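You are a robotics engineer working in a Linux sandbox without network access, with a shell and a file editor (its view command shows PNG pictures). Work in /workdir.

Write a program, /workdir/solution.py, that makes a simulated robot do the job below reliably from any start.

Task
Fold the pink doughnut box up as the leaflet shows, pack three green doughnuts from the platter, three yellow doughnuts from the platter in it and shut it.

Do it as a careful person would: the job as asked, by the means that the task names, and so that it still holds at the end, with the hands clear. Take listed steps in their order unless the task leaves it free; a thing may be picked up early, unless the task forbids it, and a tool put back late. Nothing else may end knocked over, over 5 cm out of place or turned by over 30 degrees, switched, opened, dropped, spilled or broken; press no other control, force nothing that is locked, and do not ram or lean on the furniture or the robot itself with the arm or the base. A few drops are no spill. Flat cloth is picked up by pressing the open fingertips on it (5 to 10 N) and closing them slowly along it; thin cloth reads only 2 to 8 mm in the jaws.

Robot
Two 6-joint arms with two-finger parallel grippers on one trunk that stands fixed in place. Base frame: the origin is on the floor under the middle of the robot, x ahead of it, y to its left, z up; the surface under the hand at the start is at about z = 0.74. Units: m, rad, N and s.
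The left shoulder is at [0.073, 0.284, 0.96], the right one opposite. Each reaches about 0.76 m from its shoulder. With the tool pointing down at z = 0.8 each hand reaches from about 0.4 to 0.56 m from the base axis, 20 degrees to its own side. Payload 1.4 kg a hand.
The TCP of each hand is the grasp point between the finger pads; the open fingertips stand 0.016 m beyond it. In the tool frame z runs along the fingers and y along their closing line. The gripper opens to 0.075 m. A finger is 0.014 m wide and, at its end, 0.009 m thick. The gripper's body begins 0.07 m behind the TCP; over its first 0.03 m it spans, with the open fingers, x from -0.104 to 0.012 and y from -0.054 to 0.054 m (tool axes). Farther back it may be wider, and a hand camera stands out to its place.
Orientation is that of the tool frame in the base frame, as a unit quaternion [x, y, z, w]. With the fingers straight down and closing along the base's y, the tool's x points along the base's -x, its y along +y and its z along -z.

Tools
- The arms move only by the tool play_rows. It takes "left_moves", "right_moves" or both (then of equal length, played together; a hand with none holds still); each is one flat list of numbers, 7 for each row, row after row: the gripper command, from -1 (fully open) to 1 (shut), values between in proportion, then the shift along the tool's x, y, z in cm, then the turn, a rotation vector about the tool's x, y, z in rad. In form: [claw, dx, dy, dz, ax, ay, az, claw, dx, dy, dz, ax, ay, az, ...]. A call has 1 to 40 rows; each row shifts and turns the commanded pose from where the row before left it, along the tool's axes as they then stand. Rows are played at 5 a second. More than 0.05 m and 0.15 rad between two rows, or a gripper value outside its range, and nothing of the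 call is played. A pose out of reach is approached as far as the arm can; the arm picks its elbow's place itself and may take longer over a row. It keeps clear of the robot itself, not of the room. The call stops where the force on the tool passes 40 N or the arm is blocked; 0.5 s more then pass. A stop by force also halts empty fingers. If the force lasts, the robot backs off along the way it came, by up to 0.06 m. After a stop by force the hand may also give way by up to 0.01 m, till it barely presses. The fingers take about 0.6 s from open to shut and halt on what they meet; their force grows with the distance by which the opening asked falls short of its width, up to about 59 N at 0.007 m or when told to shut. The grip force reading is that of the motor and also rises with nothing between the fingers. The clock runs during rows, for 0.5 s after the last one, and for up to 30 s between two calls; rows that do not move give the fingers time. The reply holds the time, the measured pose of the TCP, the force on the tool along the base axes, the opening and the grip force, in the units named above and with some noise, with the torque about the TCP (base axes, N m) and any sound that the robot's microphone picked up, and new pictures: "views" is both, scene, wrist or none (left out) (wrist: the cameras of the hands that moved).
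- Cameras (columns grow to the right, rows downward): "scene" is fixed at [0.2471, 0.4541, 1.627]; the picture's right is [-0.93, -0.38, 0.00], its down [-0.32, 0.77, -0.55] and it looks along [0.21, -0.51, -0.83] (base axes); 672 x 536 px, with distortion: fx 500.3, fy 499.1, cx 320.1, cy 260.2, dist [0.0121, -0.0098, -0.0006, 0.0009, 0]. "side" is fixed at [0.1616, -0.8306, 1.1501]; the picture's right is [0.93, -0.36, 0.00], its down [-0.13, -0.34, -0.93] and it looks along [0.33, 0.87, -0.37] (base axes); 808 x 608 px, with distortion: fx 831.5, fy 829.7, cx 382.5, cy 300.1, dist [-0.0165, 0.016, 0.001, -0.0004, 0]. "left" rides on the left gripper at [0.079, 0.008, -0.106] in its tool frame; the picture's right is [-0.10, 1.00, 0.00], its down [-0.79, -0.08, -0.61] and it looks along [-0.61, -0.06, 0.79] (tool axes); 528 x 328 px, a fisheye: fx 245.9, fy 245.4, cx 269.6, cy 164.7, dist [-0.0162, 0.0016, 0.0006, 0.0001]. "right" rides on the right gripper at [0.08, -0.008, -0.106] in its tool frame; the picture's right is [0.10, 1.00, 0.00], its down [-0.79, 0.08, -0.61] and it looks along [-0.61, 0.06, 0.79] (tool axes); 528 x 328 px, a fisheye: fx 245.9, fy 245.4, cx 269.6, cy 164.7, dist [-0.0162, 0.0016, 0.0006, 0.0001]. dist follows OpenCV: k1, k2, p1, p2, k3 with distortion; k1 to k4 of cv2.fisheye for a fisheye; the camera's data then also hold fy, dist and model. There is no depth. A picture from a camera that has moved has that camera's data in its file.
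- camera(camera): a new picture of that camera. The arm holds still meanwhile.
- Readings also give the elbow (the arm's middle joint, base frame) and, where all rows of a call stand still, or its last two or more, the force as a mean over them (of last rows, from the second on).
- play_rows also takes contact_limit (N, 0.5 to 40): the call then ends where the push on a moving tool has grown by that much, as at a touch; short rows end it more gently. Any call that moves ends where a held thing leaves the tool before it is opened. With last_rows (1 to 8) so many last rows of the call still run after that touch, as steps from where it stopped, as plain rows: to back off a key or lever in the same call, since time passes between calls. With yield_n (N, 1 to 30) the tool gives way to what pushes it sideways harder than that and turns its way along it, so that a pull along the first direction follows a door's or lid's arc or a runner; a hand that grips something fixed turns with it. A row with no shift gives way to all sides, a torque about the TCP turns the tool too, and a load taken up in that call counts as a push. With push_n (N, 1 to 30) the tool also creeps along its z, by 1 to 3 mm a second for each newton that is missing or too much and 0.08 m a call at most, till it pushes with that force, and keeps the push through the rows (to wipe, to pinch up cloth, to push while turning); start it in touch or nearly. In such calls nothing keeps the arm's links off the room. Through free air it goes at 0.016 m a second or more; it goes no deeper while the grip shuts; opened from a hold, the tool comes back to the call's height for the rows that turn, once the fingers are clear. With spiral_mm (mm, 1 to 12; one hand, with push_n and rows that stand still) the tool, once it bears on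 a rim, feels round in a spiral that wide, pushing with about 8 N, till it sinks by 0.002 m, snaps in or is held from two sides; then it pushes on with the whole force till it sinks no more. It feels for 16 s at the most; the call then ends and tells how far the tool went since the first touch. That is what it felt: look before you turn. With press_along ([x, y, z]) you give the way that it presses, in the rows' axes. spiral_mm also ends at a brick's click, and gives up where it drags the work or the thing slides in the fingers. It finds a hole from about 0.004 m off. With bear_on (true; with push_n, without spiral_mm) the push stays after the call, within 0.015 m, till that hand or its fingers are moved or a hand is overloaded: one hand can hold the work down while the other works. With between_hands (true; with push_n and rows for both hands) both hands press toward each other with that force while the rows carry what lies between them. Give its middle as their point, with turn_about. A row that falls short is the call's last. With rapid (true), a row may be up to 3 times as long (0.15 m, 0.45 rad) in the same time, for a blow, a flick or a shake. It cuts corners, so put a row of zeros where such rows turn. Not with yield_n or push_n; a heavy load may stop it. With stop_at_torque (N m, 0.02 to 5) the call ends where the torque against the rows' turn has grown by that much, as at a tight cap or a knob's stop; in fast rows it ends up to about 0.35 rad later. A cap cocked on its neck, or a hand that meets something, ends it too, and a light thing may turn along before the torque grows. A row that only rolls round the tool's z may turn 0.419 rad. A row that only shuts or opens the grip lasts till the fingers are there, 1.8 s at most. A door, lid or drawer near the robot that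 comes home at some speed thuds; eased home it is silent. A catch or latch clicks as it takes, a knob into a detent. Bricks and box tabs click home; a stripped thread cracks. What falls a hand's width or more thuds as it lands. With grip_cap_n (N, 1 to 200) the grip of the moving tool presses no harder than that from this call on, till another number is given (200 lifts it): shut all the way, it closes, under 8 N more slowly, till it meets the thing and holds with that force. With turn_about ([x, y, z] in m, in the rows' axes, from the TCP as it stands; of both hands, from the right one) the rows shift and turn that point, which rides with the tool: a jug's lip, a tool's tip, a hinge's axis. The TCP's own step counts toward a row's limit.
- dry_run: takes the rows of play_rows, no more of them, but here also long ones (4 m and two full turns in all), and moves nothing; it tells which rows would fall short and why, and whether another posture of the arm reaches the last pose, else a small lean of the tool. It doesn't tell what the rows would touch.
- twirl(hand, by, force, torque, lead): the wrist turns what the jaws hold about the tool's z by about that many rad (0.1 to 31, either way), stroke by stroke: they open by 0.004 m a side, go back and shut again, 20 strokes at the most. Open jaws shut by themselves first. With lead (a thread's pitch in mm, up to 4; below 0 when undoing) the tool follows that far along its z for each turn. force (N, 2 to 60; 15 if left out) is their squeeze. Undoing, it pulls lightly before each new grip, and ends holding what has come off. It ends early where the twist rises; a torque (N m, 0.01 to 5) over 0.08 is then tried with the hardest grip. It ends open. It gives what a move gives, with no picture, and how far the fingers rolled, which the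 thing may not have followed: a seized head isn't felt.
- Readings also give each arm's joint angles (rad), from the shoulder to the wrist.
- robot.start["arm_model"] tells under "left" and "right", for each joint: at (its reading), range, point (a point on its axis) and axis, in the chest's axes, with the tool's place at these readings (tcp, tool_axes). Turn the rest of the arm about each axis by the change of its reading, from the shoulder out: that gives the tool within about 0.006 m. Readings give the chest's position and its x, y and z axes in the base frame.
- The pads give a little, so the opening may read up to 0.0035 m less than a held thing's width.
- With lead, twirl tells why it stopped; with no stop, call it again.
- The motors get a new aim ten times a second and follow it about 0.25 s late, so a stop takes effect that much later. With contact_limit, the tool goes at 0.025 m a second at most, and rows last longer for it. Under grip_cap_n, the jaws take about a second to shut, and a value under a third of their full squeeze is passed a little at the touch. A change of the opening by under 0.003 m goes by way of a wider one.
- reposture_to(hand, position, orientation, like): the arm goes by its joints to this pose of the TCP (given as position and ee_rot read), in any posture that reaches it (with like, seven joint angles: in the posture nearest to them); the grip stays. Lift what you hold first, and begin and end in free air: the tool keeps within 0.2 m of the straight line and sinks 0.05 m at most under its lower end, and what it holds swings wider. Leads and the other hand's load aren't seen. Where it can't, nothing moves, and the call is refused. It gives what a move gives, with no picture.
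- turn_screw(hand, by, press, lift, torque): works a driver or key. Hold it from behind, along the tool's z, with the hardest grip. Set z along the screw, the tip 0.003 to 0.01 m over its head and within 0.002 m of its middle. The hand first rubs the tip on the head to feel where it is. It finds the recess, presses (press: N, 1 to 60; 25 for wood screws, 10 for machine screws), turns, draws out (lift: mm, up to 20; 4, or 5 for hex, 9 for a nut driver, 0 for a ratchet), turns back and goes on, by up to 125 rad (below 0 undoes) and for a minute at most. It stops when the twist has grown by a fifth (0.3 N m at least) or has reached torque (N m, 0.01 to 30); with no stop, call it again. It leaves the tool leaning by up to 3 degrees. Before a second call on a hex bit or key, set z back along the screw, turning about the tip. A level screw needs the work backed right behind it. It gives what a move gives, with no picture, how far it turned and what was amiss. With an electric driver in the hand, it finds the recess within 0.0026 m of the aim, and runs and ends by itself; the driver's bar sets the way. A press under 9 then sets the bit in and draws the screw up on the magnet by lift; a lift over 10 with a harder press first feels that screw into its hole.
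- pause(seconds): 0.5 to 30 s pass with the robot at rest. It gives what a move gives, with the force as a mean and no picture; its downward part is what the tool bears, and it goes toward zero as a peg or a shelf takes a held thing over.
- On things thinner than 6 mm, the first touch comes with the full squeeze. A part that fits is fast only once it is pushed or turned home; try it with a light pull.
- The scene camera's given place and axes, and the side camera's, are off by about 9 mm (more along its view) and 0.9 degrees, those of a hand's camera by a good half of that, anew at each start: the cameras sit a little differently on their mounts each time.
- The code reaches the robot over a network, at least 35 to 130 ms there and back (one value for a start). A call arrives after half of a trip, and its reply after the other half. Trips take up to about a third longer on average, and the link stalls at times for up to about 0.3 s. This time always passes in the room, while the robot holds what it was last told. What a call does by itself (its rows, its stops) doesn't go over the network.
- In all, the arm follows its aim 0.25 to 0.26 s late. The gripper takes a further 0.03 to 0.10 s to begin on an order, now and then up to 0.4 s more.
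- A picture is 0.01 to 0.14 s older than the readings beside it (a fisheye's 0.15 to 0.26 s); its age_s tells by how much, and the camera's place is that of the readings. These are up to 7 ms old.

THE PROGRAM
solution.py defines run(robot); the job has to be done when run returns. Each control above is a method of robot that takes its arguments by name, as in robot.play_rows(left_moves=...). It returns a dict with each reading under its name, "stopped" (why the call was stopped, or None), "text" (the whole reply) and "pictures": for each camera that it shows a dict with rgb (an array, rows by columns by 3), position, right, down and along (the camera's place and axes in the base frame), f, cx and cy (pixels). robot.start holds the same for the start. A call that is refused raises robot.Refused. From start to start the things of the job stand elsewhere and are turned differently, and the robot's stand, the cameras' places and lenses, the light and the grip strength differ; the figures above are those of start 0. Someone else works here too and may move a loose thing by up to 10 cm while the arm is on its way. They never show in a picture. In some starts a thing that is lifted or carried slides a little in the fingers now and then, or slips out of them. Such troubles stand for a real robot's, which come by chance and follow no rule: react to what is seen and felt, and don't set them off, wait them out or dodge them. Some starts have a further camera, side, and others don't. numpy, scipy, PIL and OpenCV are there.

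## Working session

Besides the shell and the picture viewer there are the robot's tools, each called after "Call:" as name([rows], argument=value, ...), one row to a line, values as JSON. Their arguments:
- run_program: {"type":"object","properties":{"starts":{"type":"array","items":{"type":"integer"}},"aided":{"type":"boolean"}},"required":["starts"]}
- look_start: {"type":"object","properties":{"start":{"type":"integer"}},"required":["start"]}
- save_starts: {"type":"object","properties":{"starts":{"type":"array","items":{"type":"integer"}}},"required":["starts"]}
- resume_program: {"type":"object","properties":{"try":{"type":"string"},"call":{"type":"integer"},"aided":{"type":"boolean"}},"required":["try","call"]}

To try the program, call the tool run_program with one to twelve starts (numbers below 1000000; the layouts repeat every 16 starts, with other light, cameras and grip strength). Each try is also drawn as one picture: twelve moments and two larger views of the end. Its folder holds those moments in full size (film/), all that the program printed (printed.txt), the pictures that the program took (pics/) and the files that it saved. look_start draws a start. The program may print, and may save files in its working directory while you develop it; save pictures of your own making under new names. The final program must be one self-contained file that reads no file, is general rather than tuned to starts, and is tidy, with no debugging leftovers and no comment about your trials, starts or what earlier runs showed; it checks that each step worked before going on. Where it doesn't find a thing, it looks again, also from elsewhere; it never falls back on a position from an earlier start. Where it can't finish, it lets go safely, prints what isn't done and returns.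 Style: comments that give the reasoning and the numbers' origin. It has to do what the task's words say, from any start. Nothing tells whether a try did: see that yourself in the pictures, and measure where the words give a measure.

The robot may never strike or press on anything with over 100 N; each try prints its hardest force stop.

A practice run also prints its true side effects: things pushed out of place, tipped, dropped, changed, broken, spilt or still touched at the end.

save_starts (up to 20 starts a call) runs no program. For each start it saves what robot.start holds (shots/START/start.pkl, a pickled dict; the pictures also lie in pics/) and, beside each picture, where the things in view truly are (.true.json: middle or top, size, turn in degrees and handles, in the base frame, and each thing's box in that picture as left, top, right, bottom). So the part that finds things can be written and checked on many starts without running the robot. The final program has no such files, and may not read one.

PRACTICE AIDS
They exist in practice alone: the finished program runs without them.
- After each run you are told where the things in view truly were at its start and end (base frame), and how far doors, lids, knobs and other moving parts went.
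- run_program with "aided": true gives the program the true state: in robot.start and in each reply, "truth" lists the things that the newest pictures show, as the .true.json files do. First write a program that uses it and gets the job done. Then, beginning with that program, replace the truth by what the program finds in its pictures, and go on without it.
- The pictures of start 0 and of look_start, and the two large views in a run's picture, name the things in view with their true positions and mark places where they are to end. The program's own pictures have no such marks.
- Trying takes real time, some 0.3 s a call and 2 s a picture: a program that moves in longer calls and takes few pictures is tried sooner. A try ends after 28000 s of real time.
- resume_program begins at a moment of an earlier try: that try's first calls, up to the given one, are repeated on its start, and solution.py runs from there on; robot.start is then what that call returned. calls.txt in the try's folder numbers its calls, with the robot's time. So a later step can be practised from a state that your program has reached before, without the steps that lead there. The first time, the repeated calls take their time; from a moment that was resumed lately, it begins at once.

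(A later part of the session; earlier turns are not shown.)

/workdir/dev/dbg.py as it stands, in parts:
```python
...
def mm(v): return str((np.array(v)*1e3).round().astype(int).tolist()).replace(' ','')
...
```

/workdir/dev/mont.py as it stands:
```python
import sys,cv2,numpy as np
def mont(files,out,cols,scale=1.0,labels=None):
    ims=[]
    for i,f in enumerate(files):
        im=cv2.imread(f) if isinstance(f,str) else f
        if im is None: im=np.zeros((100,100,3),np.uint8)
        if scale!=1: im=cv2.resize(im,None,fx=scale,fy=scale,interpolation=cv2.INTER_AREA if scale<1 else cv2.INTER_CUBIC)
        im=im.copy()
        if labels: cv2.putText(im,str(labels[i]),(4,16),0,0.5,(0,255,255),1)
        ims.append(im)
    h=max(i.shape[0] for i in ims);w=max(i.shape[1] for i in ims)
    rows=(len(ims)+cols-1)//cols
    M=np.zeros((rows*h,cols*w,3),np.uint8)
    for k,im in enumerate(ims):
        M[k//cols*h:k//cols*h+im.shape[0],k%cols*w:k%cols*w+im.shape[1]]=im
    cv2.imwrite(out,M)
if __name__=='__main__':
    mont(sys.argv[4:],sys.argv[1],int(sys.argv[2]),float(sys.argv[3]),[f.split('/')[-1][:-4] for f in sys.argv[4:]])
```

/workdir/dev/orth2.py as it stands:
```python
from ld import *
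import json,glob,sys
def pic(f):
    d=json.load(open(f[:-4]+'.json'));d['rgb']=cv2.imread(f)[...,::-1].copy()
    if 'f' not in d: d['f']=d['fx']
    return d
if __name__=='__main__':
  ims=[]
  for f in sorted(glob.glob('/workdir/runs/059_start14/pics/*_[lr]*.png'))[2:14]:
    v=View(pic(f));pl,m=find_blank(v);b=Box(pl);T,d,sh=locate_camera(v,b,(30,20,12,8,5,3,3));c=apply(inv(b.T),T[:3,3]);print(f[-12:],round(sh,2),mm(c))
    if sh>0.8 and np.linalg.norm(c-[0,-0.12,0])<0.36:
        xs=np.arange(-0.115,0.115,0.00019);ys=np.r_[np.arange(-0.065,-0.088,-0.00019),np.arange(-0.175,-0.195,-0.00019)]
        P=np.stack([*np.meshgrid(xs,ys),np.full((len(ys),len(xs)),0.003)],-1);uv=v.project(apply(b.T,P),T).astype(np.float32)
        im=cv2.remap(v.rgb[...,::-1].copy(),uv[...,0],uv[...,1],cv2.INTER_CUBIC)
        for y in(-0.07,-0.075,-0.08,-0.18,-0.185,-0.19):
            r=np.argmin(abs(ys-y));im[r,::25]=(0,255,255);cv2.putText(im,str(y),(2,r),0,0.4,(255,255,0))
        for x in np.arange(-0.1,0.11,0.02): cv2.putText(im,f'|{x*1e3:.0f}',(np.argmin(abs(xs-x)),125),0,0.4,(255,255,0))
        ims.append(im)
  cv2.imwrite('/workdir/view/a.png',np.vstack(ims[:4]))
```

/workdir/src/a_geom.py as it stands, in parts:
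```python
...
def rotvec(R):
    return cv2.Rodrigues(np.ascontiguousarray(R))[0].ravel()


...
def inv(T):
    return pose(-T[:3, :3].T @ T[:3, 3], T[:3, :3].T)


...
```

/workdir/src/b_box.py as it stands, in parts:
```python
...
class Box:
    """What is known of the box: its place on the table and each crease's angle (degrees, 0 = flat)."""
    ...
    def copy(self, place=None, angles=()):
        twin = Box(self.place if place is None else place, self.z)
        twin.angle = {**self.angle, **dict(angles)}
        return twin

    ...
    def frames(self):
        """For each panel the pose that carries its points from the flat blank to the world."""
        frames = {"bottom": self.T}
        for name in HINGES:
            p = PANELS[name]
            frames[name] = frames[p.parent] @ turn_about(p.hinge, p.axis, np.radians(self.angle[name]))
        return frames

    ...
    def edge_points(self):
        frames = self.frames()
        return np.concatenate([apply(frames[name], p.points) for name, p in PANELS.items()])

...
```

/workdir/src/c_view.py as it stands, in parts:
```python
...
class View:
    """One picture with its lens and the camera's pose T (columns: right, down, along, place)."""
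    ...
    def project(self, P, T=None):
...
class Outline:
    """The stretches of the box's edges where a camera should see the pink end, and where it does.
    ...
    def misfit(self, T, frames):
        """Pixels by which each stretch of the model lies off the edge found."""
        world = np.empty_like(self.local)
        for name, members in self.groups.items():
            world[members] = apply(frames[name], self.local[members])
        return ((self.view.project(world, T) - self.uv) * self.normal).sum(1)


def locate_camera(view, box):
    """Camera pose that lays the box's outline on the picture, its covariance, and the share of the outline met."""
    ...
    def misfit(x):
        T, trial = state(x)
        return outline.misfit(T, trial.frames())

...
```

```bash
cd /workdir; for s in 110 108 98 103 105 101; do echo "== $s"; cut -c1-220 runs/077_start$s/log.txt; done
```

```text
== 110
  room 0.254/0.24 0.619/0.61 misfits [0.7 0.7 1.  0.5 0.9 0.8 1.  0.6 0.4 1.  0.4] z0.7393
    nuts 15 5 in true
    nuts 16 5 in true
    nuts 17 5 in true
    nuts 18 6 in true
DONE 0 prepare call 19 t65 cpu16
    look 26 0.81 ns15/18 dns=2
  19 pinch ns>15 at[459,235,-92] ns=18
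  26 pinch ns>17 at[456,236,-94]
    no card w8.5
  33 fold ns>30 at[466,237,-75] ns=32
  39 fold ns>86 at[404,282,-5] ns=88 nfe=-14 nbe=-15
    look 52 0.70 ns94/88 dfs=3
  45 pinch fs>16 at[396,281,-18] fs=18
    look 58 0.74 fs83/89
  52 fold fs>83 at[392,276,-15] fs=89 fbe=-20 ffe=-19
DONE 1 fold_sides call 58 t182 cpu27
    look 63 0.80 nfe87/82
  58 twist nfe>87 at[386,283,66] nfe=82
    look 67 0.78 off[-6,-1,1] fs81/89 ffe-25/-19
  63 carry  at[355,288,6]
    look 68 0.65 off[-11,-1,2] fs77/89 fbe-28/-20 nfe90/82
    look 72 0.79 nfe90/82
  67 twist ffe>81 at[334,251,317] ffe=78 fs=77
DONE 2 fold_front_ears call 72 t243 cpu35
    look 76 0.95 off[-7,-1,-1] fs80/89
  72 carry  at[354,287,4] fs=89
    look 80 0.79 fw31/28 ns73/88
  76 tilt  at[373,285,27] fw=28
DONE 3 lift_front call 80 t277 cpu38
    look 81 0.89 off[3,8,-7]
    look 84 0.83 off[-6,11,5] fw29/21
  80 carry  at[362,197,-7] fs=83 fs=88 fw=21
    88 roll r[1,-111,87] e[1,9,1] F[0,-2,2] w59.9 box[1,-6,-18] iw=6 wt=8 fw=91 ffe=91 nfe=90 ns=85
    89 roll r[1,-82,70] e[1,5,-6] F[1,-4,6] w59.9 box[1,-6,-18] wt=44 iw=13 ffe=100 nfe=104
    90 roll r[2,-78,47] e[2,-4,-11] F[1,0,8] w60.5 box[1,-6,-18] wt=75 iw=20 ffe=97 nfe=97 ns=87
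    91 roll r[2,-88,23] e[1,-17,-18] F[1,3,7] w60.5 box[1,-6,-18] wt=98 iw=44 ffe=90 nfe=91 ns=90
    92 roll r[-1,-86,13] e[-2,-22,-21] F[2,3,9] w50.4 box[1,-7,-18] iw=60
  TXT 93 stopped in row 9 (right hand): the held thing left the tool; the commanded pose is now the measured one
    93 roll r[-3,-76,7] e[0,0,0] F[0,0,0] w25.2 box[1,-11,-18] iw=81 fw=89 wt=81
  84 roll  at[367,191,6]
  96 seat  at[369,188,10] iw=43 wt=54 fw=51 nfe=86 ffe=86 ns=88
FAILED 4 rolling the front wall over the ears Failed("the front wall's tabs have not clicked home") 
== 108
  room 0.194/0.19 0.572/0.59 misfits [0.4 0.6 0.7 0.4 1.  0.5 0.9 0.9 0.6 1.5 0.3] z0.7400
    nuts 15 6 in true
DONE 0 prepare call 16 t58 cpu14
  16 pinch ns>16 at[402,246,-77] ns=17
  TXT 26 stopped in row 2 (left hand): the force on the tool passed its limit at 40 N (the readings are from after the stop); the commanded pose is now the mea
    26 fold l[-132,1,4] e[0,0,0] F[0,0,0] w43.7 box[-1,2,17] ns=19
  23 fold ns>18 at[402,246,-75]
    look 36 0.73 off[7,6,-13] ns83/88
  29 fold ns>83 at[394,284,-5] ns=88 nbe=-16 nfe=-16
  36 slide  at[392,277,-5]
  39 pinch fs>15 at[392,280,-6] fs=18
    look 52 0.78 off[-7,-3,-6] fs82/90 fbe-15/-21 OVERRIDE
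  46 fold fs>90 at[391,276,1] fs=90 fbe=-21 ffe=-21
DONE 1 fold_sides call 52 t168 cpu26
    look 53 0.95 fbe-15/-21
    look 56 0.87 off[-7,-3,-6] fs83/90 fbe-15/-21
  52 carry  at[399,278,1]
    look 61 0.79 nfe88/83
  56 twist nfe>88 at[392,285,98] nfe=83
    look 65 0.79 off[-7,-8,-16] fs82/90
  61 carry  at[359,286,9]
    look 66 0.56 off[-10,-3,-8] fs80/90 fbe-29/-21 nfe90/83
    look 70 0.81 ffe80/77 nfe90/83
  65 twist ffe>80 at[334,238,506] ffe=77 fs=77
DONE 2 fold_front_ears call 70 t240 cpu35
    look 74 0.85 off[-9,-5,-8] fs81/90
  70 carry  at[358,286,-1] fs=90
    look 78 0.82 fw35/28 ns72/88 nfe90/83 nbe-10/-16 OVERRIDE
  74 tilt  at[384,285,14] fw=28
DONE 3 lift_front call 78 t274 cpu38
    look 82 0.77 off[-3,-6,-13] fs82/89
  78 carry  at[364,187,-6] fs=82 fs=89 ffe=80 fw=21
    86 roll r[3,-110,87] e[3,10,1] F[0,-2,2] w59.5 box[3,-1,4] iw=6 wt=7 fw=90 nfe=90 ffe=90 ns=86
    87 roll r[3,-81,70] e[3,6,-6] F[1,-4,6] w59.5 box[3,-1,4] wt=44 iw=13 nfe=98 ffe=95
    88 roll r[3,-76,42] e[3,-2,-16] F[2,1,6] w59.8 box[3,-1,4] wt=90 nfe=94 ns=89
    89 roll r[5,-85,28] e[4,-14,-13] F[1,3,8] w60.2 box[3,-1,4] fw=88 wt=98 iw=37 nfe=90 ffe=90
    90 roll r[3,-83,13] e[2,-20,-21] F[2,3,9] w50.2 box[3,-2,4] iw=61
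  TXT 91 stopped in row 9 (right hand): the held thing left the tool; the commanded pose is now the measured one
    91 roll r[3,-70,9] e[0,0,0] F[0,0,0] w25.3 box[3,-5,4] iw=81 wt=80
  82 roll  at[364,193,3]
    look 96 0.24 off[4,8,-3]
    look 97 0.55 off[1,-16,-7] OVERRIDE
  94 seat  Again at[369,199,-27] iw=42 wt=54 fw=50 nfe=86 ffe=86
FAILED 4 rolling the front wall over the ears Failed("the front wall's tabs have not clicked home") 
== 98
  room 0.194/0.205 0.584/0.59 misfits [0.5 0.8 1.  0.8 0.9 0.6 0.8 0.5 0.7 0.6 0.3] z0.7394
    nuts 15 4 in true
    nuts 16 4 in true
    nuts 17 4 in true
    nuts 18 6 in true
DONE 0 prepare call 19 t66 cpu16
  19 pinch ns>3 at[390,191,-187] ns=4
  26 pinch ns>14 at[398,193,-177] ns=15
  33 pinch ns>17 at[396,191,-181] ns=18
  TXT 42 stopped in row 6 (left hand): the force on the tool passed its limit at 40 N (the readings are from after the stop); the commanded pose is now the mea
    42 fold l[-137,0,4] e[0,0,0] F[0,0,0] w63.9 box[-1,0,6]
    look 45 0.97 ns14/18 dns=2
  40 fold ns>14 at[398,192,-176]
  45 pinch ns>18 at[396,193,-178] ns=20
    look 59 0.84 ns84/88
  53 fold ns>84 at[396,282,-9] ns=88 nbe=-16 nfe=-15
  59 pinch fs>13 at[391,278,-8] fs=14
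    look 73 0.82 fs17/20 dfs=2
  66 pinch fs>17 at[375,279,-40] fs=20
FAILED 1 folding the sides up Failed('the far side is out of reach') 
== 103
  room 0.190/0.2 0.560/0.59 misfits [0.4 0.6 0.7 0.5 0.7 0.8 0.7 0.5 0.8 0.6] z0.7408
    nuts 15 5 in true
    nuts 16 5 in true
    nuts 17 5 in true
    nuts 18 6 in true
DONE 0 prepare call 19 t66 cpu15
  19 slide  at[398,229,99]
  22 pinch ns>16 at[402,229,101] ns=17
  29 fold ns>90 at[389,276,-28] ns=88 nbe=-16 nfe=-16
    look 42 0.95 fs15/18 dfs=3
  35 pinch fs>15 at[383,273,-35] fs=18
    look 49 0.85 fs16/20 dfs=2
  42 pinch fs>16 at[372,273,-60] fs=20
FAILED 1 folding the sides up ValueError('attempt to get argmax of an empty sequence') Traceback (most recent call last):
  File "solution.py", line 1841, in drive
    try: step(g)
         ~~~~^^^
  File "solution.py", line 1637, in fold_sides
    stand_up(rig, "far side", 152, 83, at["far side"], to=at["near front ear"])
    ~~~~~~~~^^^^^^^^^^^^^^^^^^^^^^^^^^^^^^^^^^^^^^^^^^^^^^^^^^^^^^^^^^^^^^^^^^^
  File "solution.py", line 1607, in stand_up
    until(lambda: rig.box.angle[name] >= least, attempt, 16, f"the {name} does not stand")
    ~~~~~^^^^^^^^^^^^^^^^^^^^^^^^^^^^^^^^^^^^^^^^^^^^^^^^^^^^^^^^^^^^^^^^^^^^^^^^^^^^^^^^^
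  File "solution.py", line 24, in until
    attempt(k)
    ~~~~~~~^^^
  File "solution.py", line 1594, in attempt
    carry(rig, station, 0.022)
    ~~~~~^^^^^^^^^^^^^^^^^^^^^
  File "solution.py", line 1779, in call
    try: return f(g,*a,**k)
                ~^^^^^^^^^^
  File "solution.py", line 1172, in carry
    until(lambda: gap(rig.box.T, goal) < tolerance * (1 + 0.5 * (len(righted) - 1)) and by in righted, attempt, 5,
    ~~~~~^^^^^^^^^^^^^^^^^^^^^^^^^^^^^^^^^^^^^^^^^^^^^^^^^^^^^^^^^^^^^^^^^^^^^^^^^^^^^^^^^^^^^^^^^^^^^^^^^^^^^^^^^
          "the box could not be moved to where it is worked on")
          ^^^^^^^^^^^^^^^^^^^^^^^^^^^^^^^^^^^^^^^^^^^^^^^^^^^^^^
  File "solution.py", line 24, in until
    attempt(k)
    ~~~~~~~^^^
  File "solution.py", line 1160, in attempt
    option = pick(arm, options, lambda option: [part[-1] for part in plan(option)])
  File "solution.py", line 1000, in pick
    option, margin = arm.choose(options, plan)
                     ~~~~~~~~~~^^^^^^^^^^^^^^^
  File "solution.py", line 632, in choose
    return options[int(np.argmax(margins))], max(margins)
                       ~~~~~~~~~^^^^^^^^^
    return _wrapfunc(a, 'argmax', axis=axis, out=out, **kwds)
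    return _wrapit(obj, method, *args, **kwds)
    result = getattr(arr, method)(*args, **kwds)
ValueError: attempt to get argmax of an empty sequence

== 105
  room 0.174/0.19 0.568/0.585 misfits [0.3 0.7 0.8 0.6 0.9 0.4 0.8 0.8 0.7 1.  0.3] z0.7410
    nuts 15 3 in true
    nuts 16 3 in true
    nuts 17 3 in true
    nuts 18 5 in true
    nuts 19 5 in true
    nuts 21 5 in true
    nuts 22 5 in true
FAILED 0 finding the box and the doughnuts Failed('not all doughnuts were found') 
== 101
  room 0.186/0.23 0.560/0.62 misfits [0.5 0.5 0.5 0.4 1.  0.9 0.9 0.2 0.5 0.4 0.2] z0.7402
    nuts 15 3 in true
    nuts 16 3 in true
    nuts 17 3 in true
    nuts 18 4 in true
    nuts 19 5 in true
    nuts 21 5 in true
    nuts 22 5 in true
FAILED 0 finding the box and the doughnuts Failed('not all doughnuts were found') 
```

```bash
cd /workdir; cat dev/ld.py; cat dev/z.py; cat dev/t4.py; ls runs/077_start101 runs/077_start101/pics | head -60; sed -n 40,44p runs/077_start98/calls.txt | cut -c1-400
```

```text
import runpy,pickle,numpy as np
G=runpy.run_path('/workdir/solution.py')['run'].__globals__
globals().update({k:v for k,v in G.items() if not k.startswith('__')})
class _R:
    Refused=Exception;start={}
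def state(run,n): return restore(Rig,_R(),run,n)
import sys,glob,cv2,numpy as np
from mont import mont
# z.py run cam cols scale [x0 y0 x1 y1] [first:last:step]
run,cam,cols,sc=sys.argv[1],sys.argv[2],int(sys.argv[3]),float(sys.argv[4])
a=sys.argv[5:];sl=slice(None)
if a and ':' in a[-1]: sl=slice(*[int(x) if x else None for x in a.pop().split(':')])
fs=[f for f in sorted(glob.glob(f'/workdir/runs/{run}/pics/*_{cam}.png')) if '/000_' not in f][sl]
ims=[cv2.imread(f) for f in fs]
if a: x0,y0,x1,y1=map(int,a);ims=[i[y0:y1,x0:x1] for i in ims]
mont(ims,'/workdir/view/a.png',cols,sc,[f.split('/')[-1][:3] for f in fs])
from ld import *
from orth2 import pic
from mont import mont
import time
g=state('076_start14',246)
def view(f):
    v=View(pic(f));arm=g.left if 'left' in f else g.right
    Tn=v.T@inv(arm.mount);keep=arm.fitted;arm.fitted=keep*0;q,e=arm.solve(Tn);arm.fitted=keep;arm.wrench=np.zeros(6);v.T=arm.camera(q);return v
def draw(v,b):
    im=cv2.resize(v.rgb[...,::-1].copy(),None,fx=2,fy=2,interpolation=cv2.INTER_CUBIC);o=Outline(v,v.T,b,3)
    for p in v.project(b.edge_points()): cv2.circle(im,tuple((p*2+.5).astype(int).tolist()),1,(255,0,0),-1)
    for p in o.uv: cv2.circle(im,tuple((p*2+.5).astype(int).tolist()),2,(0,255,0),-1)
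    return im
if __name__=='__main__':
  ims=[]
  for n in('291','287','309','295'):
    v=view(f'/workdir/runs/076_start14/pics/{n}_left.png');b=g.box.copy()
    if n=='287': b.angle['far back ear']=61
    if n=='309': b.angle['near wing']=82
    t=time.time();pl,m=search_box(v,b,np.radians(np.arange(-40,41,4)));print(mm(pl),mm(b.place),m,time.time()-t)
    b.place=pl;t=time.time()
    b,sh,d=track([v],b,{k:5 for k in HINGES if b.angle[k]>10},(20,12,7,4,3));print(n,sh,mm(b.place),{ini(k):(round(b.angle[k]),round(d[k],1)) for k in d},time.time()-t)
    ims.append(draw(v,b))
  mont(ims,'/workdir/view/a.png',2,0.75)
runs/077_start101:
calls.txt
film
film.png
log.txt
nuts015.pkl
nuts016.pkl
nuts017.pkl
nuts018.pkl
nuts019.pkl
nuts021.pkl
nuts022.pkl
pics
printed.txt
room.pkl
solution.py

runs/077_start101/pics:
000_left.json
000_left.png
000_right.json
000_right.png
000_scene.json
000_scene.png
000_side.json
000_side.png
002_left.json
002_left.png
003_left.json
003_left.png
005_left.json
005_left.png
006_left.json
006_left.png
008_left.json
008_left.png
009_left.json
009_left.png
011_left.json
011_left.png
014_right.json
014_right.png
015_right.json
015_right.png
017_right.json
017_right.png
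018_right.json
018_right.png
022_right.json
022_right.png
023_right.json
023_right.png
025_right.json
025_right.png
026_right.json
026_right.png
027_right.json
027_right.png
030_left.json
030_left.png
40 118.0 s play_rows
41 127.0 s play_rows
42 129.2 s play_rows
43 130.8 s play_rows
44 133.1 s play_rows
```

```bash
cd /workdir; cat runs/066_start14/printed.txt | cut -c1-200 | tail -40; grep -n "def roll" -A48 exp/common8.py | head -120
```

```text
state ([0.363, 0.199, 0.742], 1.0, 0) {'fw': 24, 'fs': 89, 'ffe': 81, 'fbe': -20, 'ns': 88, 'nfe': 79, 'nbe': -15}
roll (-1, -10) 0.000 0.48
  look 0.80 [-4,4] 1 
129 rise r[2,-111,86] e[2,9,0] r[2,0,0] F[0,-2,3] R6 w59.4 g0 box[-1,3,1]y0t0 iw=6 wt=7 fw=91 ffe=90 nfe=91 ns=82
130 o1 r[2,-82,69] e[2,5,-7] r[0,0,0] F[0,-4,6] R5 w59.4 g0 box[-1,3,1]y0t0 wt=43 iw=13 nfe=102 ffe=106
131 o2 r[3,-76,47] e[2,-3,-11] r[-1,-1,-1] F[1,1,8] R7 w60.1 g1 box[-1,3,1]y0t0 wt=74 iw=21 nfe=97 ffe=97 ns=87
132 o3 r[3,-88,23] e[2,-17,-18] r[-4,0,-2] F[1,3,7] R7 w60.1 g2 box[-1,3,1]y0t0 fw=89 wt=98 iw=44 nfe=90 ffe=90 ns=90
133 d0 r[0,-85,12] e[-1,-22,-23] r[-5,0,-1] F[1,3,9] R7 w50.4 g1 box[-1,2,1]y0t0 iw=62
  TXT 134 stopped in row 2 (left hand): the force on the tool passed its limit at 40 N (the readings are from after the stop); the commanded pose is now the measured one
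134 d1 r[1,-74,11] e[0,0,0] r[0,0,0] F[0,0,0] R2 w44.8 g2 box[-1,-7,1]y0t0 iw=47 fw=87 wt=88
135 g r[-2,-86,19] e[-2,-8,-6] r[-2,0,0] F[0,-3,-2] R3 w12.7 g24 box[-1,-8,8]y-1t5 fw=90 iw=105 wt=70 bw=5
136 g r[0,-84,8] e[0,-6,-2] r[-1,0,0] F[0,-2,20] R20 w10.5 g15 box[-1,-4,1]y-1t0 iw=109 wt=69 bw=0
137 g r[-1,-75,23] e[-1,4,-2] r[0,0,0] F[0,-1,-2] R4 w9.3 g10 box[-3,8,2]y0t0
  TXT 138 heard: click, click
138 g r[0,-76,8] e[0,2,-2] r[1,-1,0] F[1,-1,19] R19 w9.1 g12 box[-3,6,2]y0t0 iw=96 wt=84
139 g r[-2,-78,21] e[-2,1,-4] r[0,0,0] F[0,-1,-3] R6 w8.9 g32 box[-5,4,2]y0t0
140 g r[-2,-79,20] e[-2,1,10] r[1,0,0] F[0,-2,23] R24 w8.9 g32 box[-5,4,2]y0t0
142 end r[-20,-77,109] e[-3,-11,-3] r[-3,0,0] F[0,-1,-2] R2 w60.4 g0 box[-3,7,1]y0t0
saved 143 
188:def roll_steps(c,f0,pitch=0,M=0.4):
189-    W=0.06
190-    def S(p,a,w,ask,H=0,V=0,back=0):
191-        T=placed(p,c.hand(a),(0,-c.side*(w/2+0.0045),0.0115))
192-        return Step(pitched(T,p,pitch)@pose((0,0,-back)),ask,-H*c.out-V*c.up,p)
193-    def wall(f,w,H=0,gap=0,back=0):
194-        a=np.interp(f,(45,85),(-22,-10));edge=c.turned(f,0.101,-CARD/2);return S(edge+(0.005+gap-0.009*sn(22+a))*c.out-0.007*c.up,a,w,w,H,0.3*H,back)
195-    pre=[wall(f0,0,gap=0.012,back=0.06),wall(f0,0,gap=0.012)]
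196-    rise=[wall(f,0 if f<72 else W,np.interp(f,(f0,60,90),(0,4,4.2))) for f in np.linspace(f0,90,12)]
197-    over=[]
198-    for t in np.linspace(0,91,14):
199-        p=c.point(np.interp(t,(60,90),(-0.002,0.003)),0.049)+0.045*(-sn(t)*c.out+cs(t)*c.up)+0.0062*(cs(t)*c.out+sn(t)*c.up);phi=t+np.interp(t,(0,60,75),(8,8,18));F=M/0.045*np.interp(t,(0,25,70,90),(0.5,1,1.05,1.1))
200-        over.append(S(p,np.interp(t,(0,90),(-10,-20)),W,W,F*cs(phi),F*sn(phi)))
201-    def press(angles,V,r=0.039,roll=(-20,0)):
202-        out=[]
203-        for i in angles:
204-            p=c.point(-0.007+np.interp(i,(8,30,60,85),(0.001,0.003,0.003,0)),0.0485)+r*(-cs(i)*c.out-sn(i)*c.up)+0.0062*(-sn(i)*c.out+cs(i)*c.up);a=np.interp(i,(8,55),roll)
205-            w=(0.0085+r*cs(i)+0.0062*sn(i))/cs(a)-0.0045+np.interp(i,(8,25),(0.004,-0.0005))
206-            out.append(S(p,a,w,w,np.interp(i,(8,30,60),(-3,-2,3)),np.interp(i,(8,20,40,85),V)))
207-        return coarse(out)+[S(p,0,0.01,0,2,V[-1])],p
208-    down,p=press(np.linspace(8,66,9),(11,12,9,3));down=down[:-1]
209-    def G(w,V=0,z=0.012): return Step(pitched(c.by_outer(c.point(0.0005,z),0,w),c.point(0,z),pitch),w,-2*c.out-V*c.up,c.point(0,0.03))
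210-    again=[x for w in(0.009,0.008,0.0065) for x in([G(0.024,z=0.012),G(0.024,z=0.023),G(w,z=0.023)],[G(w,10,0.023),G(w,16,0.016),G(w,18,0.008)])]
211-    return pre,rise,over,down,again,[S(p,0,0.01,0),S(p-0.008*c.out,0,0.026,0.06),S(p-0.008*c.out,0,0.026,0.06,back=0.1)]
212:def roll(g,along=0.0,**k):
213-    arm=g.right;f0=g.box.angle['front wall']
214-    sc,o,m,marg=best(arm,[(sd,p) for sd in(1,-1) for p in(0,10,-10)],lambda sd,p:(lambda P:[P[0][-1],P[1][-1],P[2][7],P[2][-1],P[3][5],P[3][-1]])(roll_steps(Crease(g.box,'front wall',along,sd),f0,p,**k)))
215-    print('roll',o,f'{m:.3f} {marg:.2f}')
216-    mk=lambda:roll_steps(Crease(g.box,'front wall',along,o[0]),f0,o[1],**k)
217-    free=pin(g,g.left,(0,0.05),F=13,push=(0,-3,0),lean=35,yaw=-90)
218-    goto(g,arm,mk()[0][0].T,0,top=0.14,rest=2,picture=True);look(g,arm)
219-    pre,rise,over,down,again,off=mk()
220-    for tag,S in(('rise',pre+rise),('o1',over[:7]),('o2',over[7:11]),('o3',over[11:]),('d0',down[:2]),('d1',down[2:]),*(('g',x) for x in again)):
221-        ok=g.move(arm,S,pace=0.012,rest=1 if tag!='g' else 5,picture=True);full(g,tag,arm)
222-    g.move(arm,off,rest=2,picture=True);full(g,'end',arm);g.move(g.left,free)
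223-def drive(robot,stages,state=None):
224-    if state is None: g=Rig(Spy(robot));g.calibrate()
225-    else:
226-        g=restore(Rig,robot,*state)
227-        if not MOCK:
228-            for a in(g.left,g.right): a.adrift=True;g.resync(a)
229-            t={}
230-            for cam in('scene','right','left'): g.reply=g.robot.camera(camera=cam);t.update(truth(g))
231-            if hasattr(g,'bias'): g.box.place=np.r_[t['box'][0][:2],np.radians(t['box'][1])]+g.bias
232-            g.box.angle.update({n:t[n] for n in g.box.angle if n in t});print('state',t['box'],{ini(n):round(a) for n,a in g.box.angle.items() if abs(a)>2})
233-    g.robot.g=g;g.last=dict(g.box.angle)
234-    try:
235-        for st in stages: st(g);save(g)
236-    except Failed as e: print('FAILED',e)
237-MOCK=False
238-A=(0.365,0.29,0);B=(0.405,0.28,0)
239-def s_near(g): slide(g,g.left,B[:2]);crease(g,g.left,'near side',152,peek=True)
240-def s_far(g): crease(g,g.left,'far side',152,peek=True);carry(g,g.left,'far side',B)
241-def s_near_ear(g): twist(g,g.left,'near front ear',145,hold=4,peek=True)
242-def s_fear(g): carry(g,g.left,'far side',A);twist(g,g.left,'far front ear',145,hold=4,peek=True)
243-def s_tilt(g): carry(g,g.left,'far side',A);tilt(g,g.left,'near front ear','front wall');carry(g,g.left,'far side',(0.37,0.19,0))
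244-def s_carry(g): carry(g,g.left,'far side',(0.37,0.19,0))
245-
246-def s_bears(g):
247-    g.swing(g.right,g.park[g.right]);carry(g,g.left,'far side',(0.405,0.2,0))
248-    twist(g,g.left,'near back ear',145,hold=4,peek=True);carry(g,g.left,'far side',(0.405,0.2,0));twist(g,g.left,'far back ear',145,hold=4,peek=True);full(g,'end')
249-def s_nwing(g): carry(g,g.left,'far side',(0.405,0.17,0));crease(g,g.left,'near wing',152,peek=True)
250-def s_fwing(g): carry(g,g.left,'far side',(0.39,0.17,0));crease(g,g.left,'far wing',152,peek=True)
251-def s_flap(g): crease(g,g.left,'lid flap',152,peek=True);full(g,'end')
252-
253-def lift_steps(box,top,along=0.03,M=0.42):
254-    b=box.copy()
255-    def S(t,ask,F=0,up=0,pull=0):
256-        b.angle['back wall']=t;c=Crease(b,'lid flap',along,1);lag=-3*t/top
257-        return Step(turn_about(c.origin,c.axis,np.radians(lag))@placed(c.point(0,0.018+up),c.hand(0)),ask,F*c.up+pull*c.out,c.origin)
258-    t1=kept(top)
259-    return [S(0,0.04,up=0.06),S(0,0.04),S(0,0)],[S(t,0,M/0.2*min(1,t/14.5),pull=5) for t in np.linspace(0,top,10)],[S(t1+8,0,1,pull=3),S(t1,0),S(t1,0.04),S(t1,0.04,up=0.06)]
260-def hook(box,bw,lid,lean,d,M=0,w=OPEN,drag=0,along=0,off=0,up=0):
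```

```bash
cd /workdir; cat dev/mont.py; cat > dev/ev.py <<'E'
from ld import *
from mont import mont
import glob,sys
def load(f):
    d=pickle.load(open(f,'rb'));p=dict(d['pic'],rgb=cv2.imdecode(d['pic']['rgb'],1));v=View(p);v.T=d['T'];d['v']=v
    if 'place' in d:
        b=Box(d['place'],d['z']);b.angle=dict(d['angle']);d['box']=b;t=d['truth']
        d['true']=b.copy(t['box']+d['bias'],{n:t[n] for n in b.angle if n in t}) if 'box' in t else None
    return d
def draw(v,b,s=3,T=None,crop=True):
    T=v.T if T is None else T
    im=cv2.resize(v.rgb[...,::-1].copy(),None,fx=s,fy=s,interpolation=cv2.INTER_CUBIC);o=Outline(v,T,b,3)
    for p in v.project(b.edge_points(),T): cv2.circle(im,tuple(((p+.5)*s).astype(int).tolist()),1,(255,0,0),-1)
    for p in o.uv: cv2.circle(im,tuple(((p+.5)*s).astype(int).tolist()),2,(0,255,0),-1)
    return im
if __name__=='__main__':
    ims=[]
    for a in sys.argv[2:]:
        r,n=a.split(':');d=load(f'/workdir/runs/{r}/look{int(n):03d}.pkl');ims.append(draw(d['v'],d['true']))
    mont(ims,'/workdir/view/a.png',1 if len(ims)<3 else 2,float(sys.argv[1]))
E
cd dev; python3 ev.py 1 077_start108:66 077_start108:56
```

```text
import sys,cv2,numpy as np
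def mont(files,out,cols,scale=1.0,labels=None):
    ims=[]
    for i,f in enumerate(files):
        im=cv2.imread(f) if isinstance(f,str) else f
        if im is None: im=np.zeros((100,100,3),np.uint8)
        if scale!=1: im=cv2.resize(im,None,fx=scale,fy=scale,interpolation=cv2.INTER_AREA if scale<1 else cv2.INTER_CUBIC)
        im=im.copy()
        if labels: cv2.putText(im,str(labels[i]),(4,16),0,0.5,(0,255,255),1)
        ims.append(im)
    h=max(i.shape[0] for i in ims);w=max(i.shape[1] for i in ims)
    rows=(len(ims)+cols-1)//cols
    M=np.zeros((rows*h,cols*w,3),np.uint8)
    for k,im in enumerate(ims):
        M[k//cols*h:k//cols*h+im.shape[0],k%cols*w:k%cols*w+im.shape[1]]=im
    cv2.imwrite(out,M)
if __name__=='__main__':
    mont(sys.argv[4:],sys.argv[1],int(sys.argv[2]),float(sys.argv[3]),[f.split('/')[-1][:-4] for f in sys.argv[4:]])
```

View /workdir/view/a.png

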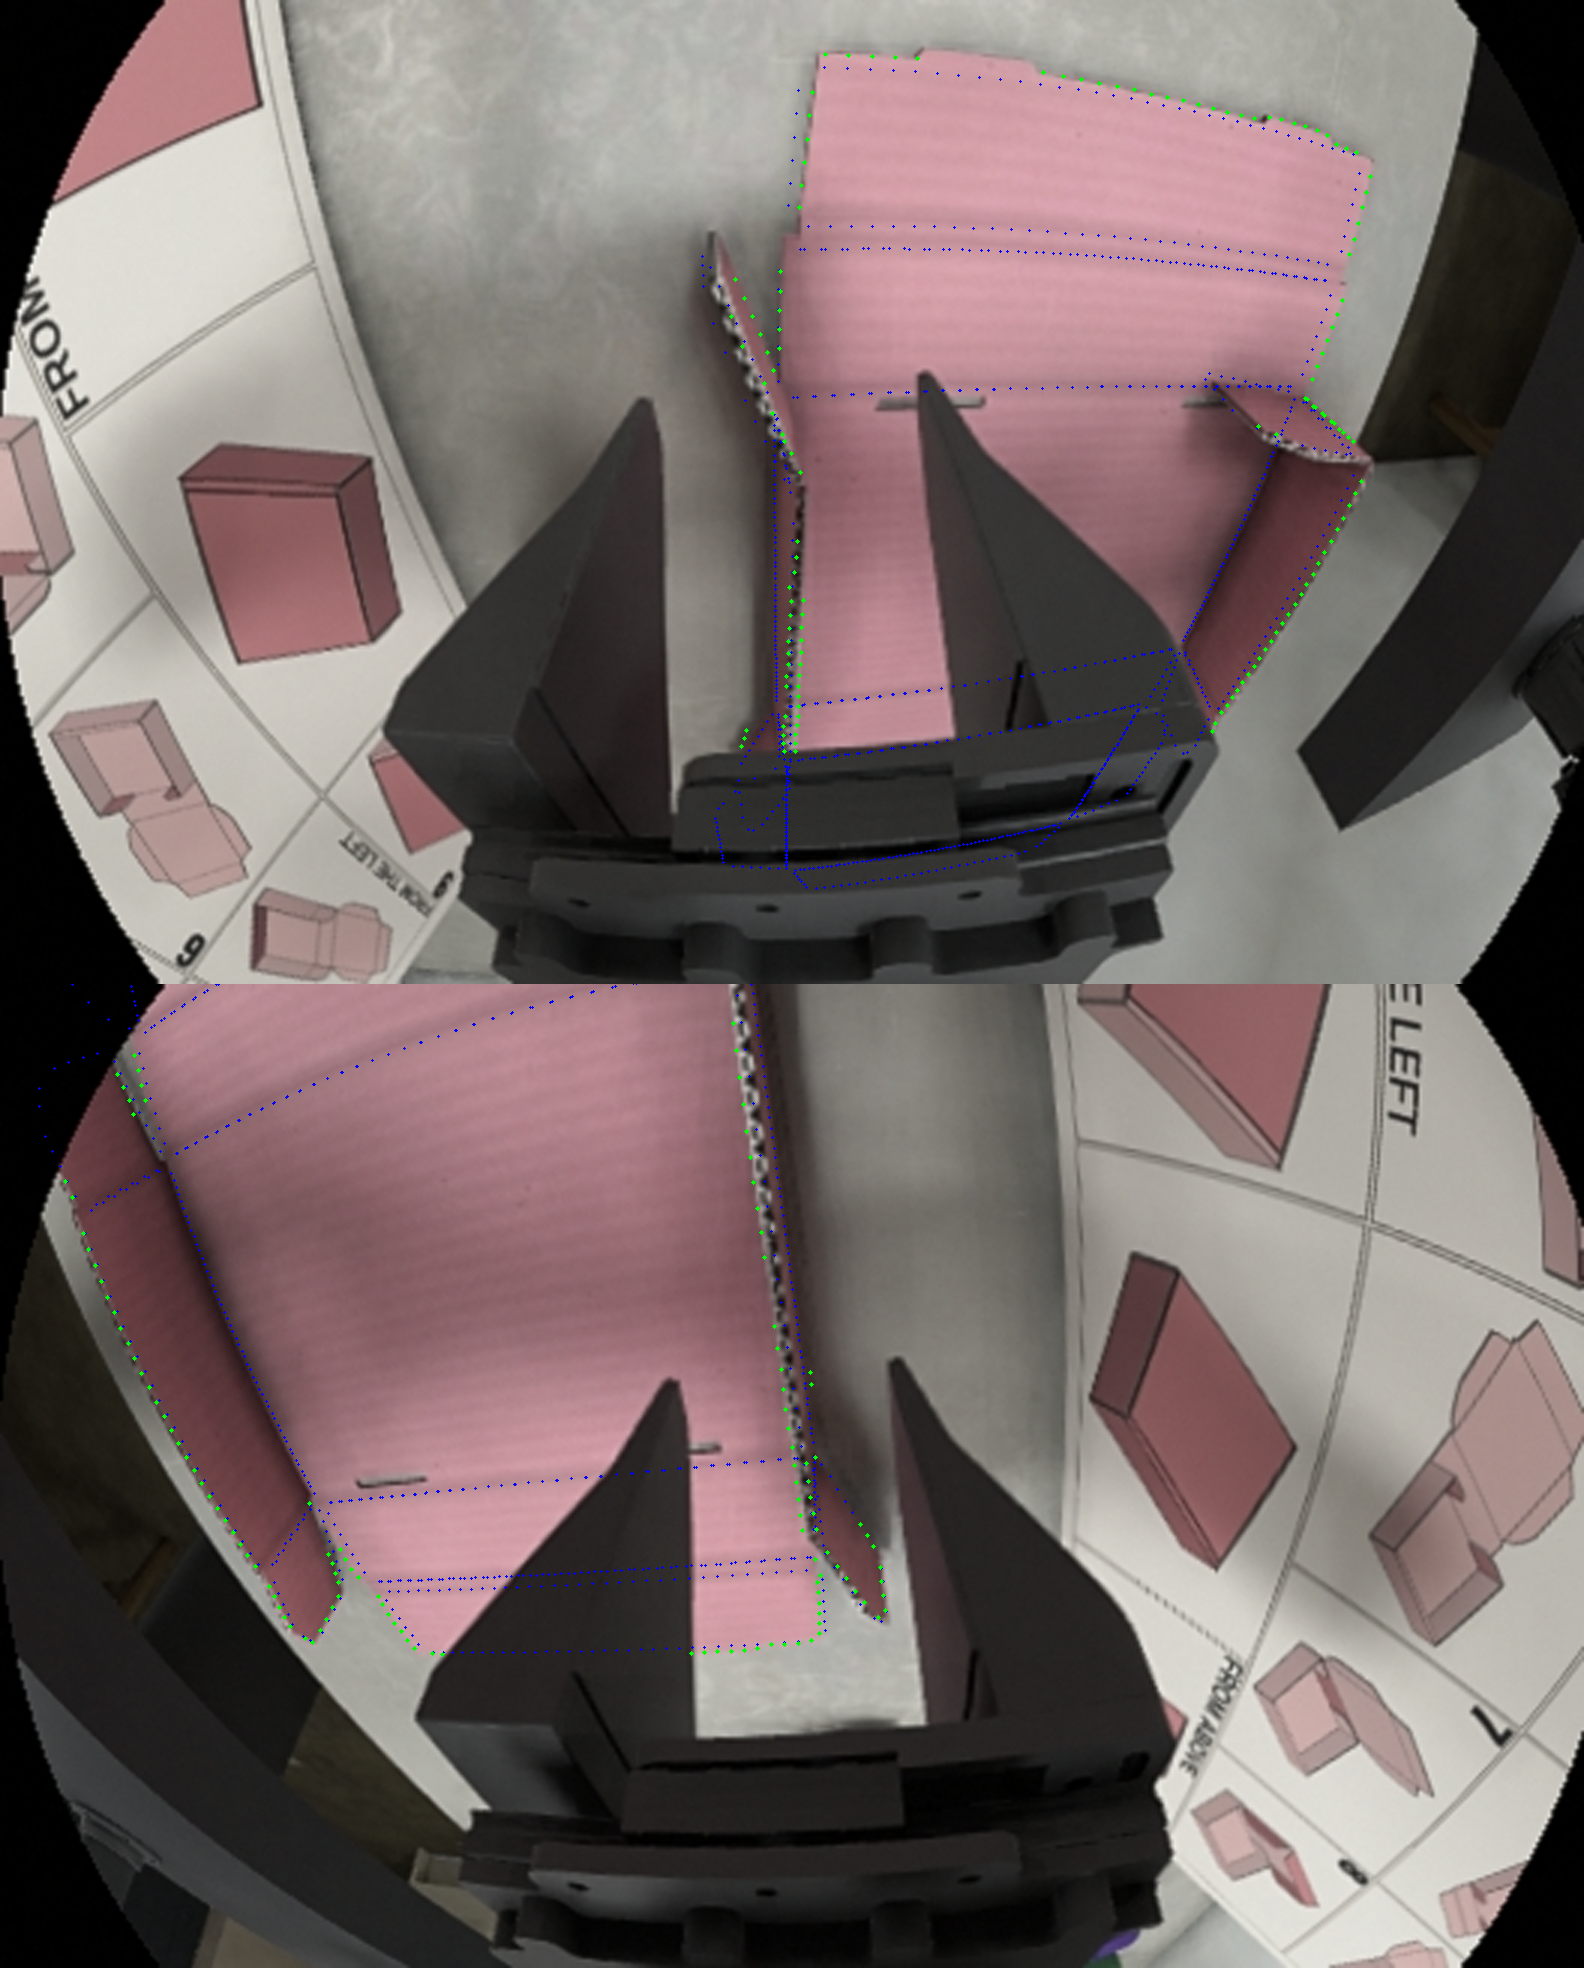

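```bash
cd /workdir/dev; cat > e1.py <<'E'
from ev import *
for r in sys.argv[1:]:
  for f in sorted(glob.glob(f'/workdir/runs/{r}/look*.pkl')):
    d=load(f)
    if d['true'] is None: continue
    v,b=d['v'],d['true'];T,cov,sh=locate_camera(v,b)
    if cov is None: continue
    w=rotvec(T[:3,:3]@v.T[:3,:3].T);tip=(T@inv(d['mount']))[:3,3]-(v.T@inv(d['mount']))[:3,3]
    print(f[-7:-4],d['hand'][0],f'{sh:.2f}','cam',mm(T[:3,3]-v.T[:3,3]),'rot',np.degrees(w).round(1),'tcp',mm(tip),'at',mm((v.T@inv(d['mount']))[:3,3]),'yaw',round(np.degrees(np.arctan2(*(-(v.T@inv(d['mount']))[1::-1,0])))))
E
python3 e1.py 077_start108 077_start110
```

```text
017 l 0.93 cam [0,3,0] rot [-0.3 -0.1  0.1] tcp [0,2,-1] at [263,262,814] yaw 85
023 l 0.86 cam [0,-1,0] rot [-0.3  0.2  0.8] tcp [-1,-1,0] at [278,261,829] yaw 86
024 l 0.75 cam [1,-1,1] rot [-0.2  0.3  1. ] tcp [-1,-1,1] at [265,263,817] yaw 86
029 l 0.90 cam [1,0,1] rot [-0.3  0.2  0.8] tcp [-1,-1,1] at [262,263,850] yaw 86
031 l 0.77 cam [1,0,1] rot [-0.3  0.3  0.8] tcp [-1,0,1] at [265,261,814] yaw 86
036 l 0.63 cam [18,-10,35] rot [-0.3  5.7  0.9] tcp [6,-11,34] at [267,287,863] yaw 90
037 l 0.86 cam [0,1,0] rot [-0.1 -0.   0.8] tcp [0,2,0] at [399,336,826] yaw 0
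039 l 0.87 cam [-1,2,0] rot [-0.   0.   0.7] tcp [0,3,0] at [410,330,829] yaw 0
040 l 0.83 cam [-2,1,1] rot [ 0.4 -0.5  0.8] tcp [-1,2,0] at [523,267,813] yaw -91
046 l 0.95 cam [-2,1,1] rot [ 0.1 -0.6  0.9] tcp [0,1,1] at [502,269,827] yaw -90
047 l 0.94 cam [-4,2,1] rot [ 0.2 -0.9  1. ] tcp [-1,2,1] at [529,272,816] yaw -90
052 l 0.56 cam [-21,9,22] rot [-0.4 -6.6  0.8] tcp [-8,8,23] at [517,275,860] yaw -90
053 l 0.73 cam [-3,1,1] rot [ 0.3 -1.1  0.2] tcp [-1,1,1] at [503,270,840] yaw -90
056 l 0.57 cam [-18,9,28] rot [ 2.1 -6.7  0.2] tcp [-5,13,25] at [521,274,843] yaw -90
057 l 0.72 cam [-3,2,-6] rot [-0.9 -1.   0.9] tcp [0,0,-5] at [287,154,836] yaw -98
061 l 0.80 cam [1,-4,-3] rot [ 0.8 -0.3  0.1] tcp [1,-3,-3] at [344,202,838] yaw 0
062 l 0.59 cam [-8,5,16] rot [ 1.3 -3.4 -1. ] tcp [-3,7,15] at [505,290,843] yaw -84
065 l 0.50 cam [-22,11,35] rot [ 3.3 -7.4  0.8] tcp [-7,17,31] at [484,284,845] yaw -90
066 l 0.63 cam [3,9,0] rot [-1.1 -0.3  0.9] tcp [2,7,-2] at [482,176,834] yaw 98
070 l 0.76 cam [4,-1,-1] rot [0.6 1.1 0.8] tcp [1,1,-2] at [453,216,841] yaw 2
071 l 0.91 cam [-1,1,-6] rot [-0.6  0.4  0.3] tcp [-2,0,-5] at [442,293,841] yaw -61
074 l 0.67 cam [-26,11,43] rot [ 0.1 -9.1  0.4] tcp [-8,11,43] at [488,286,843] yaw -90
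075 l 0.78 cam [2,-3,-4] rot [ 0.8 -0.1  0.7] tcp [2,-1,-4] at [289,212,841] yaw 0
078 l 0.83 cam [3,-5,-8] rot [ 1.  -0.4  0.7] tcp [4,-2,-7] at [292,213,842] yaw 0
079 l 0.81 cam [7,-4,-4] rot [-0.   2.6  0. ] tcp [2,-4,-4] at [503,282,842] yaw -89
082 l 0.83 cam [-23,2,32] rot [ 1.4 -6.6  0.6] tcp [-9,5,30] at [490,186,842] yaw -90
083 l 0.89 cam [-2,3,1] rot [0.2 0.5 0.5] tcp [-1,3,1] at [368,242,853] yaw -90
085 r 0.84 cam [0,-2,1] rot [ 0.2 -1.1  0.2] tcp [1,-2,3] at [355,-33,834] yaw -4
096 r 0.70 cam [-18,-14,-19] rot [-4.2  2.2  0.3] tcp [-22,-21,-24] at [368,111,866] yaw 0
097 r 0.55 cam [-2,-5,-3] rot [ 0.1 -0.5  0.7] tcp [-2,-4,-3] at [311,106,882] yaw 58
020 l 0.74 cam [-1,2,0] rot [-0.1  0.2  0.1] tcp [-1,2,0] at [320,251,805] yaw 84
026 l 0.80 cam [0,1,0] rot [ 0.   0.4 -0.3] tcp [0,1,0] at [336,250,820] yaw 84
027 l 0.76 cam [0,2,0] rot [-0.2  0.3 -0.4] tcp [0,1,0] at [329,253,808] yaw 84
033 l 0.77 cam [0,1,0] rot [-0.   0.2 -0.2] tcp [0,0,0] at [342,254,819] yaw 85
034 l 0.91 cam [0,1,1] rot [-0.1  0.2  0. ] tcp [0,1,1] at [317,254,804] yaw 85
039 l 0.85 cam [-1,1,-1] rot [-0.   0.1 -0.3] tcp [-1,1,-1] at [327,255,868] yaw 84
040 l 0.89 cam [-1,2,1] rot [-0.1  0.2 -0.2] tcp [-1,2,1] at [325,253,809] yaw 87
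045 l 0.80 cam [-3,2,2] rot [-0.3 -0.  -0.6] tcp [-2,2,1] at [291,285,848] yaw 90
046 l 0.95 cam [-3,1,2] rot [-0.  -0.6 -0.1] tcp [-2,1,1] at [535,275,805] yaw -90
052 l 1.00 cam [-2,-4,0] rot [ 0.1 -0.2  0.4] tcp [-1,-3,-1] at [511,273,819] yaw -90
053 l 0.90 cam [-3,-2,0] rot [ 0.1 -0.3  0.4] tcp [-2,-2,0] at [533,274,807] yaw -91
058 l 0.49 cam [-16,9,27] rot [ 0.5 -5.3  0.3] tcp [-6,10,26] at [517,275,851] yaw -89
059 l 0.77 cam [-4,-2,-6] rot [-0.6 -1.2  0.8] tcp [-1,-3,-6] at [284,154,826] yaw -98
063 l 0.77 cam [0,-4,-3] rot [ 0.5 -0.3  0.8] tcp [1,-2,-3] at [328,202,832] yaw -2
064 l 0.55 cam [-12,7,21] rot [ 0.2 -4.3  0.4] tcp [-4,7,21] at [499,285,832] yaw -86
067 l 0.50 cam [-21,-29,67] rot [11.  -7.9 -0.8] tcp [-7,-8,53] at [483,284,834] yaw -90
068 l 0.62 cam [-2,0,-3] rot [ 0.3 -0.6 -0.1] tcp [-1,0,-3] at [476,175,824] yaw 99
072 l 0.76 cam [5,-6,-2] rot [0.8 1.  0.5] tcp [3,-4,-3] at [447,213,834] yaw 2
073 l 0.78 cam [-1,1,-8] rot [-1.4  0.1  0. ] tcp [-1,-1,-6] at [451,285,831] yaw -71
076 l 0.68 cam [-26,4,40] rot [ 0.1 -9.5 -0.1] tcp [-9,5,40] at [489,286,834] yaw -89
077 l 0.73 cam [0,-4,-3] rot [ 0.5 -0.2  0.4] tcp [0,-2,-3] at [283,211,832] yaw 1
080 l 0.84 cam [1,-5,-3] rot [ 0.4 -0.2  0.8] tcp [1,-3,-3] at [288,213,831] yaw 1
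081 l 0.74 cam [8,-16,-1] rot [2.4 3.1 0. ] tcp [2,-12,-4] at [490,285,833] yaw -88
084 l 0.74 cam [-14,-4,39] rot [ 5.6 -6.1 -0.7] tcp [-3,7,31] at [487,186,832] yaw -90
085 l 0.67 cam [2,2,0] rot [-0.4 -0.  -0.5] tcp [1,2,1] at [368,244,844] yaw -90
087 r 0.76 cam [-4,1,2] rot [-0.6 -0.5 -1. ] tcp [-3,-1,3] at [351,-38,838] yaw -4
098 r 0.80 cam [-1,-4,-3] rot [-0.2 -0.9 -0. ] tcp [0,-4,-1] at [368,109,854] yaw 0
```

```bash
cd /workdir/dev; cat > e2.py <<'E'
from ev import *
ims=[]
for a in sys.argv[1:]:
    r,n=a.split(':');d=load(f'/workdir/runs/{r}/look{int(n):03d}.pkl');v,b=d['v'],d['true']
    s=4;im=cv2.resize(v.rgb[...,::-1].copy(),None,fx=s,fy=s,interpolation=cv2.INTER_CUBIC)
    o=Outline(v,v.T,b,12);r=o.misfit(v.T,b.frames())
    P=lambda p:tuple(((p+.5)*s).astype(int).tolist())
    for p,n,e in zip(o.uv,o.normal,r): cv2.line(im,P(p),P(p+n*e),(255,0,0),1);cv2.circle(im,P(p),2,(0,255,0),-1)
    ims.append(im[:1000,200:1500])
mont(ims,'/workdir/view/a.png',2,0.75)
E
python3 e2.py 077_start108:56 077_start110:76
```

```text
(no output)
```

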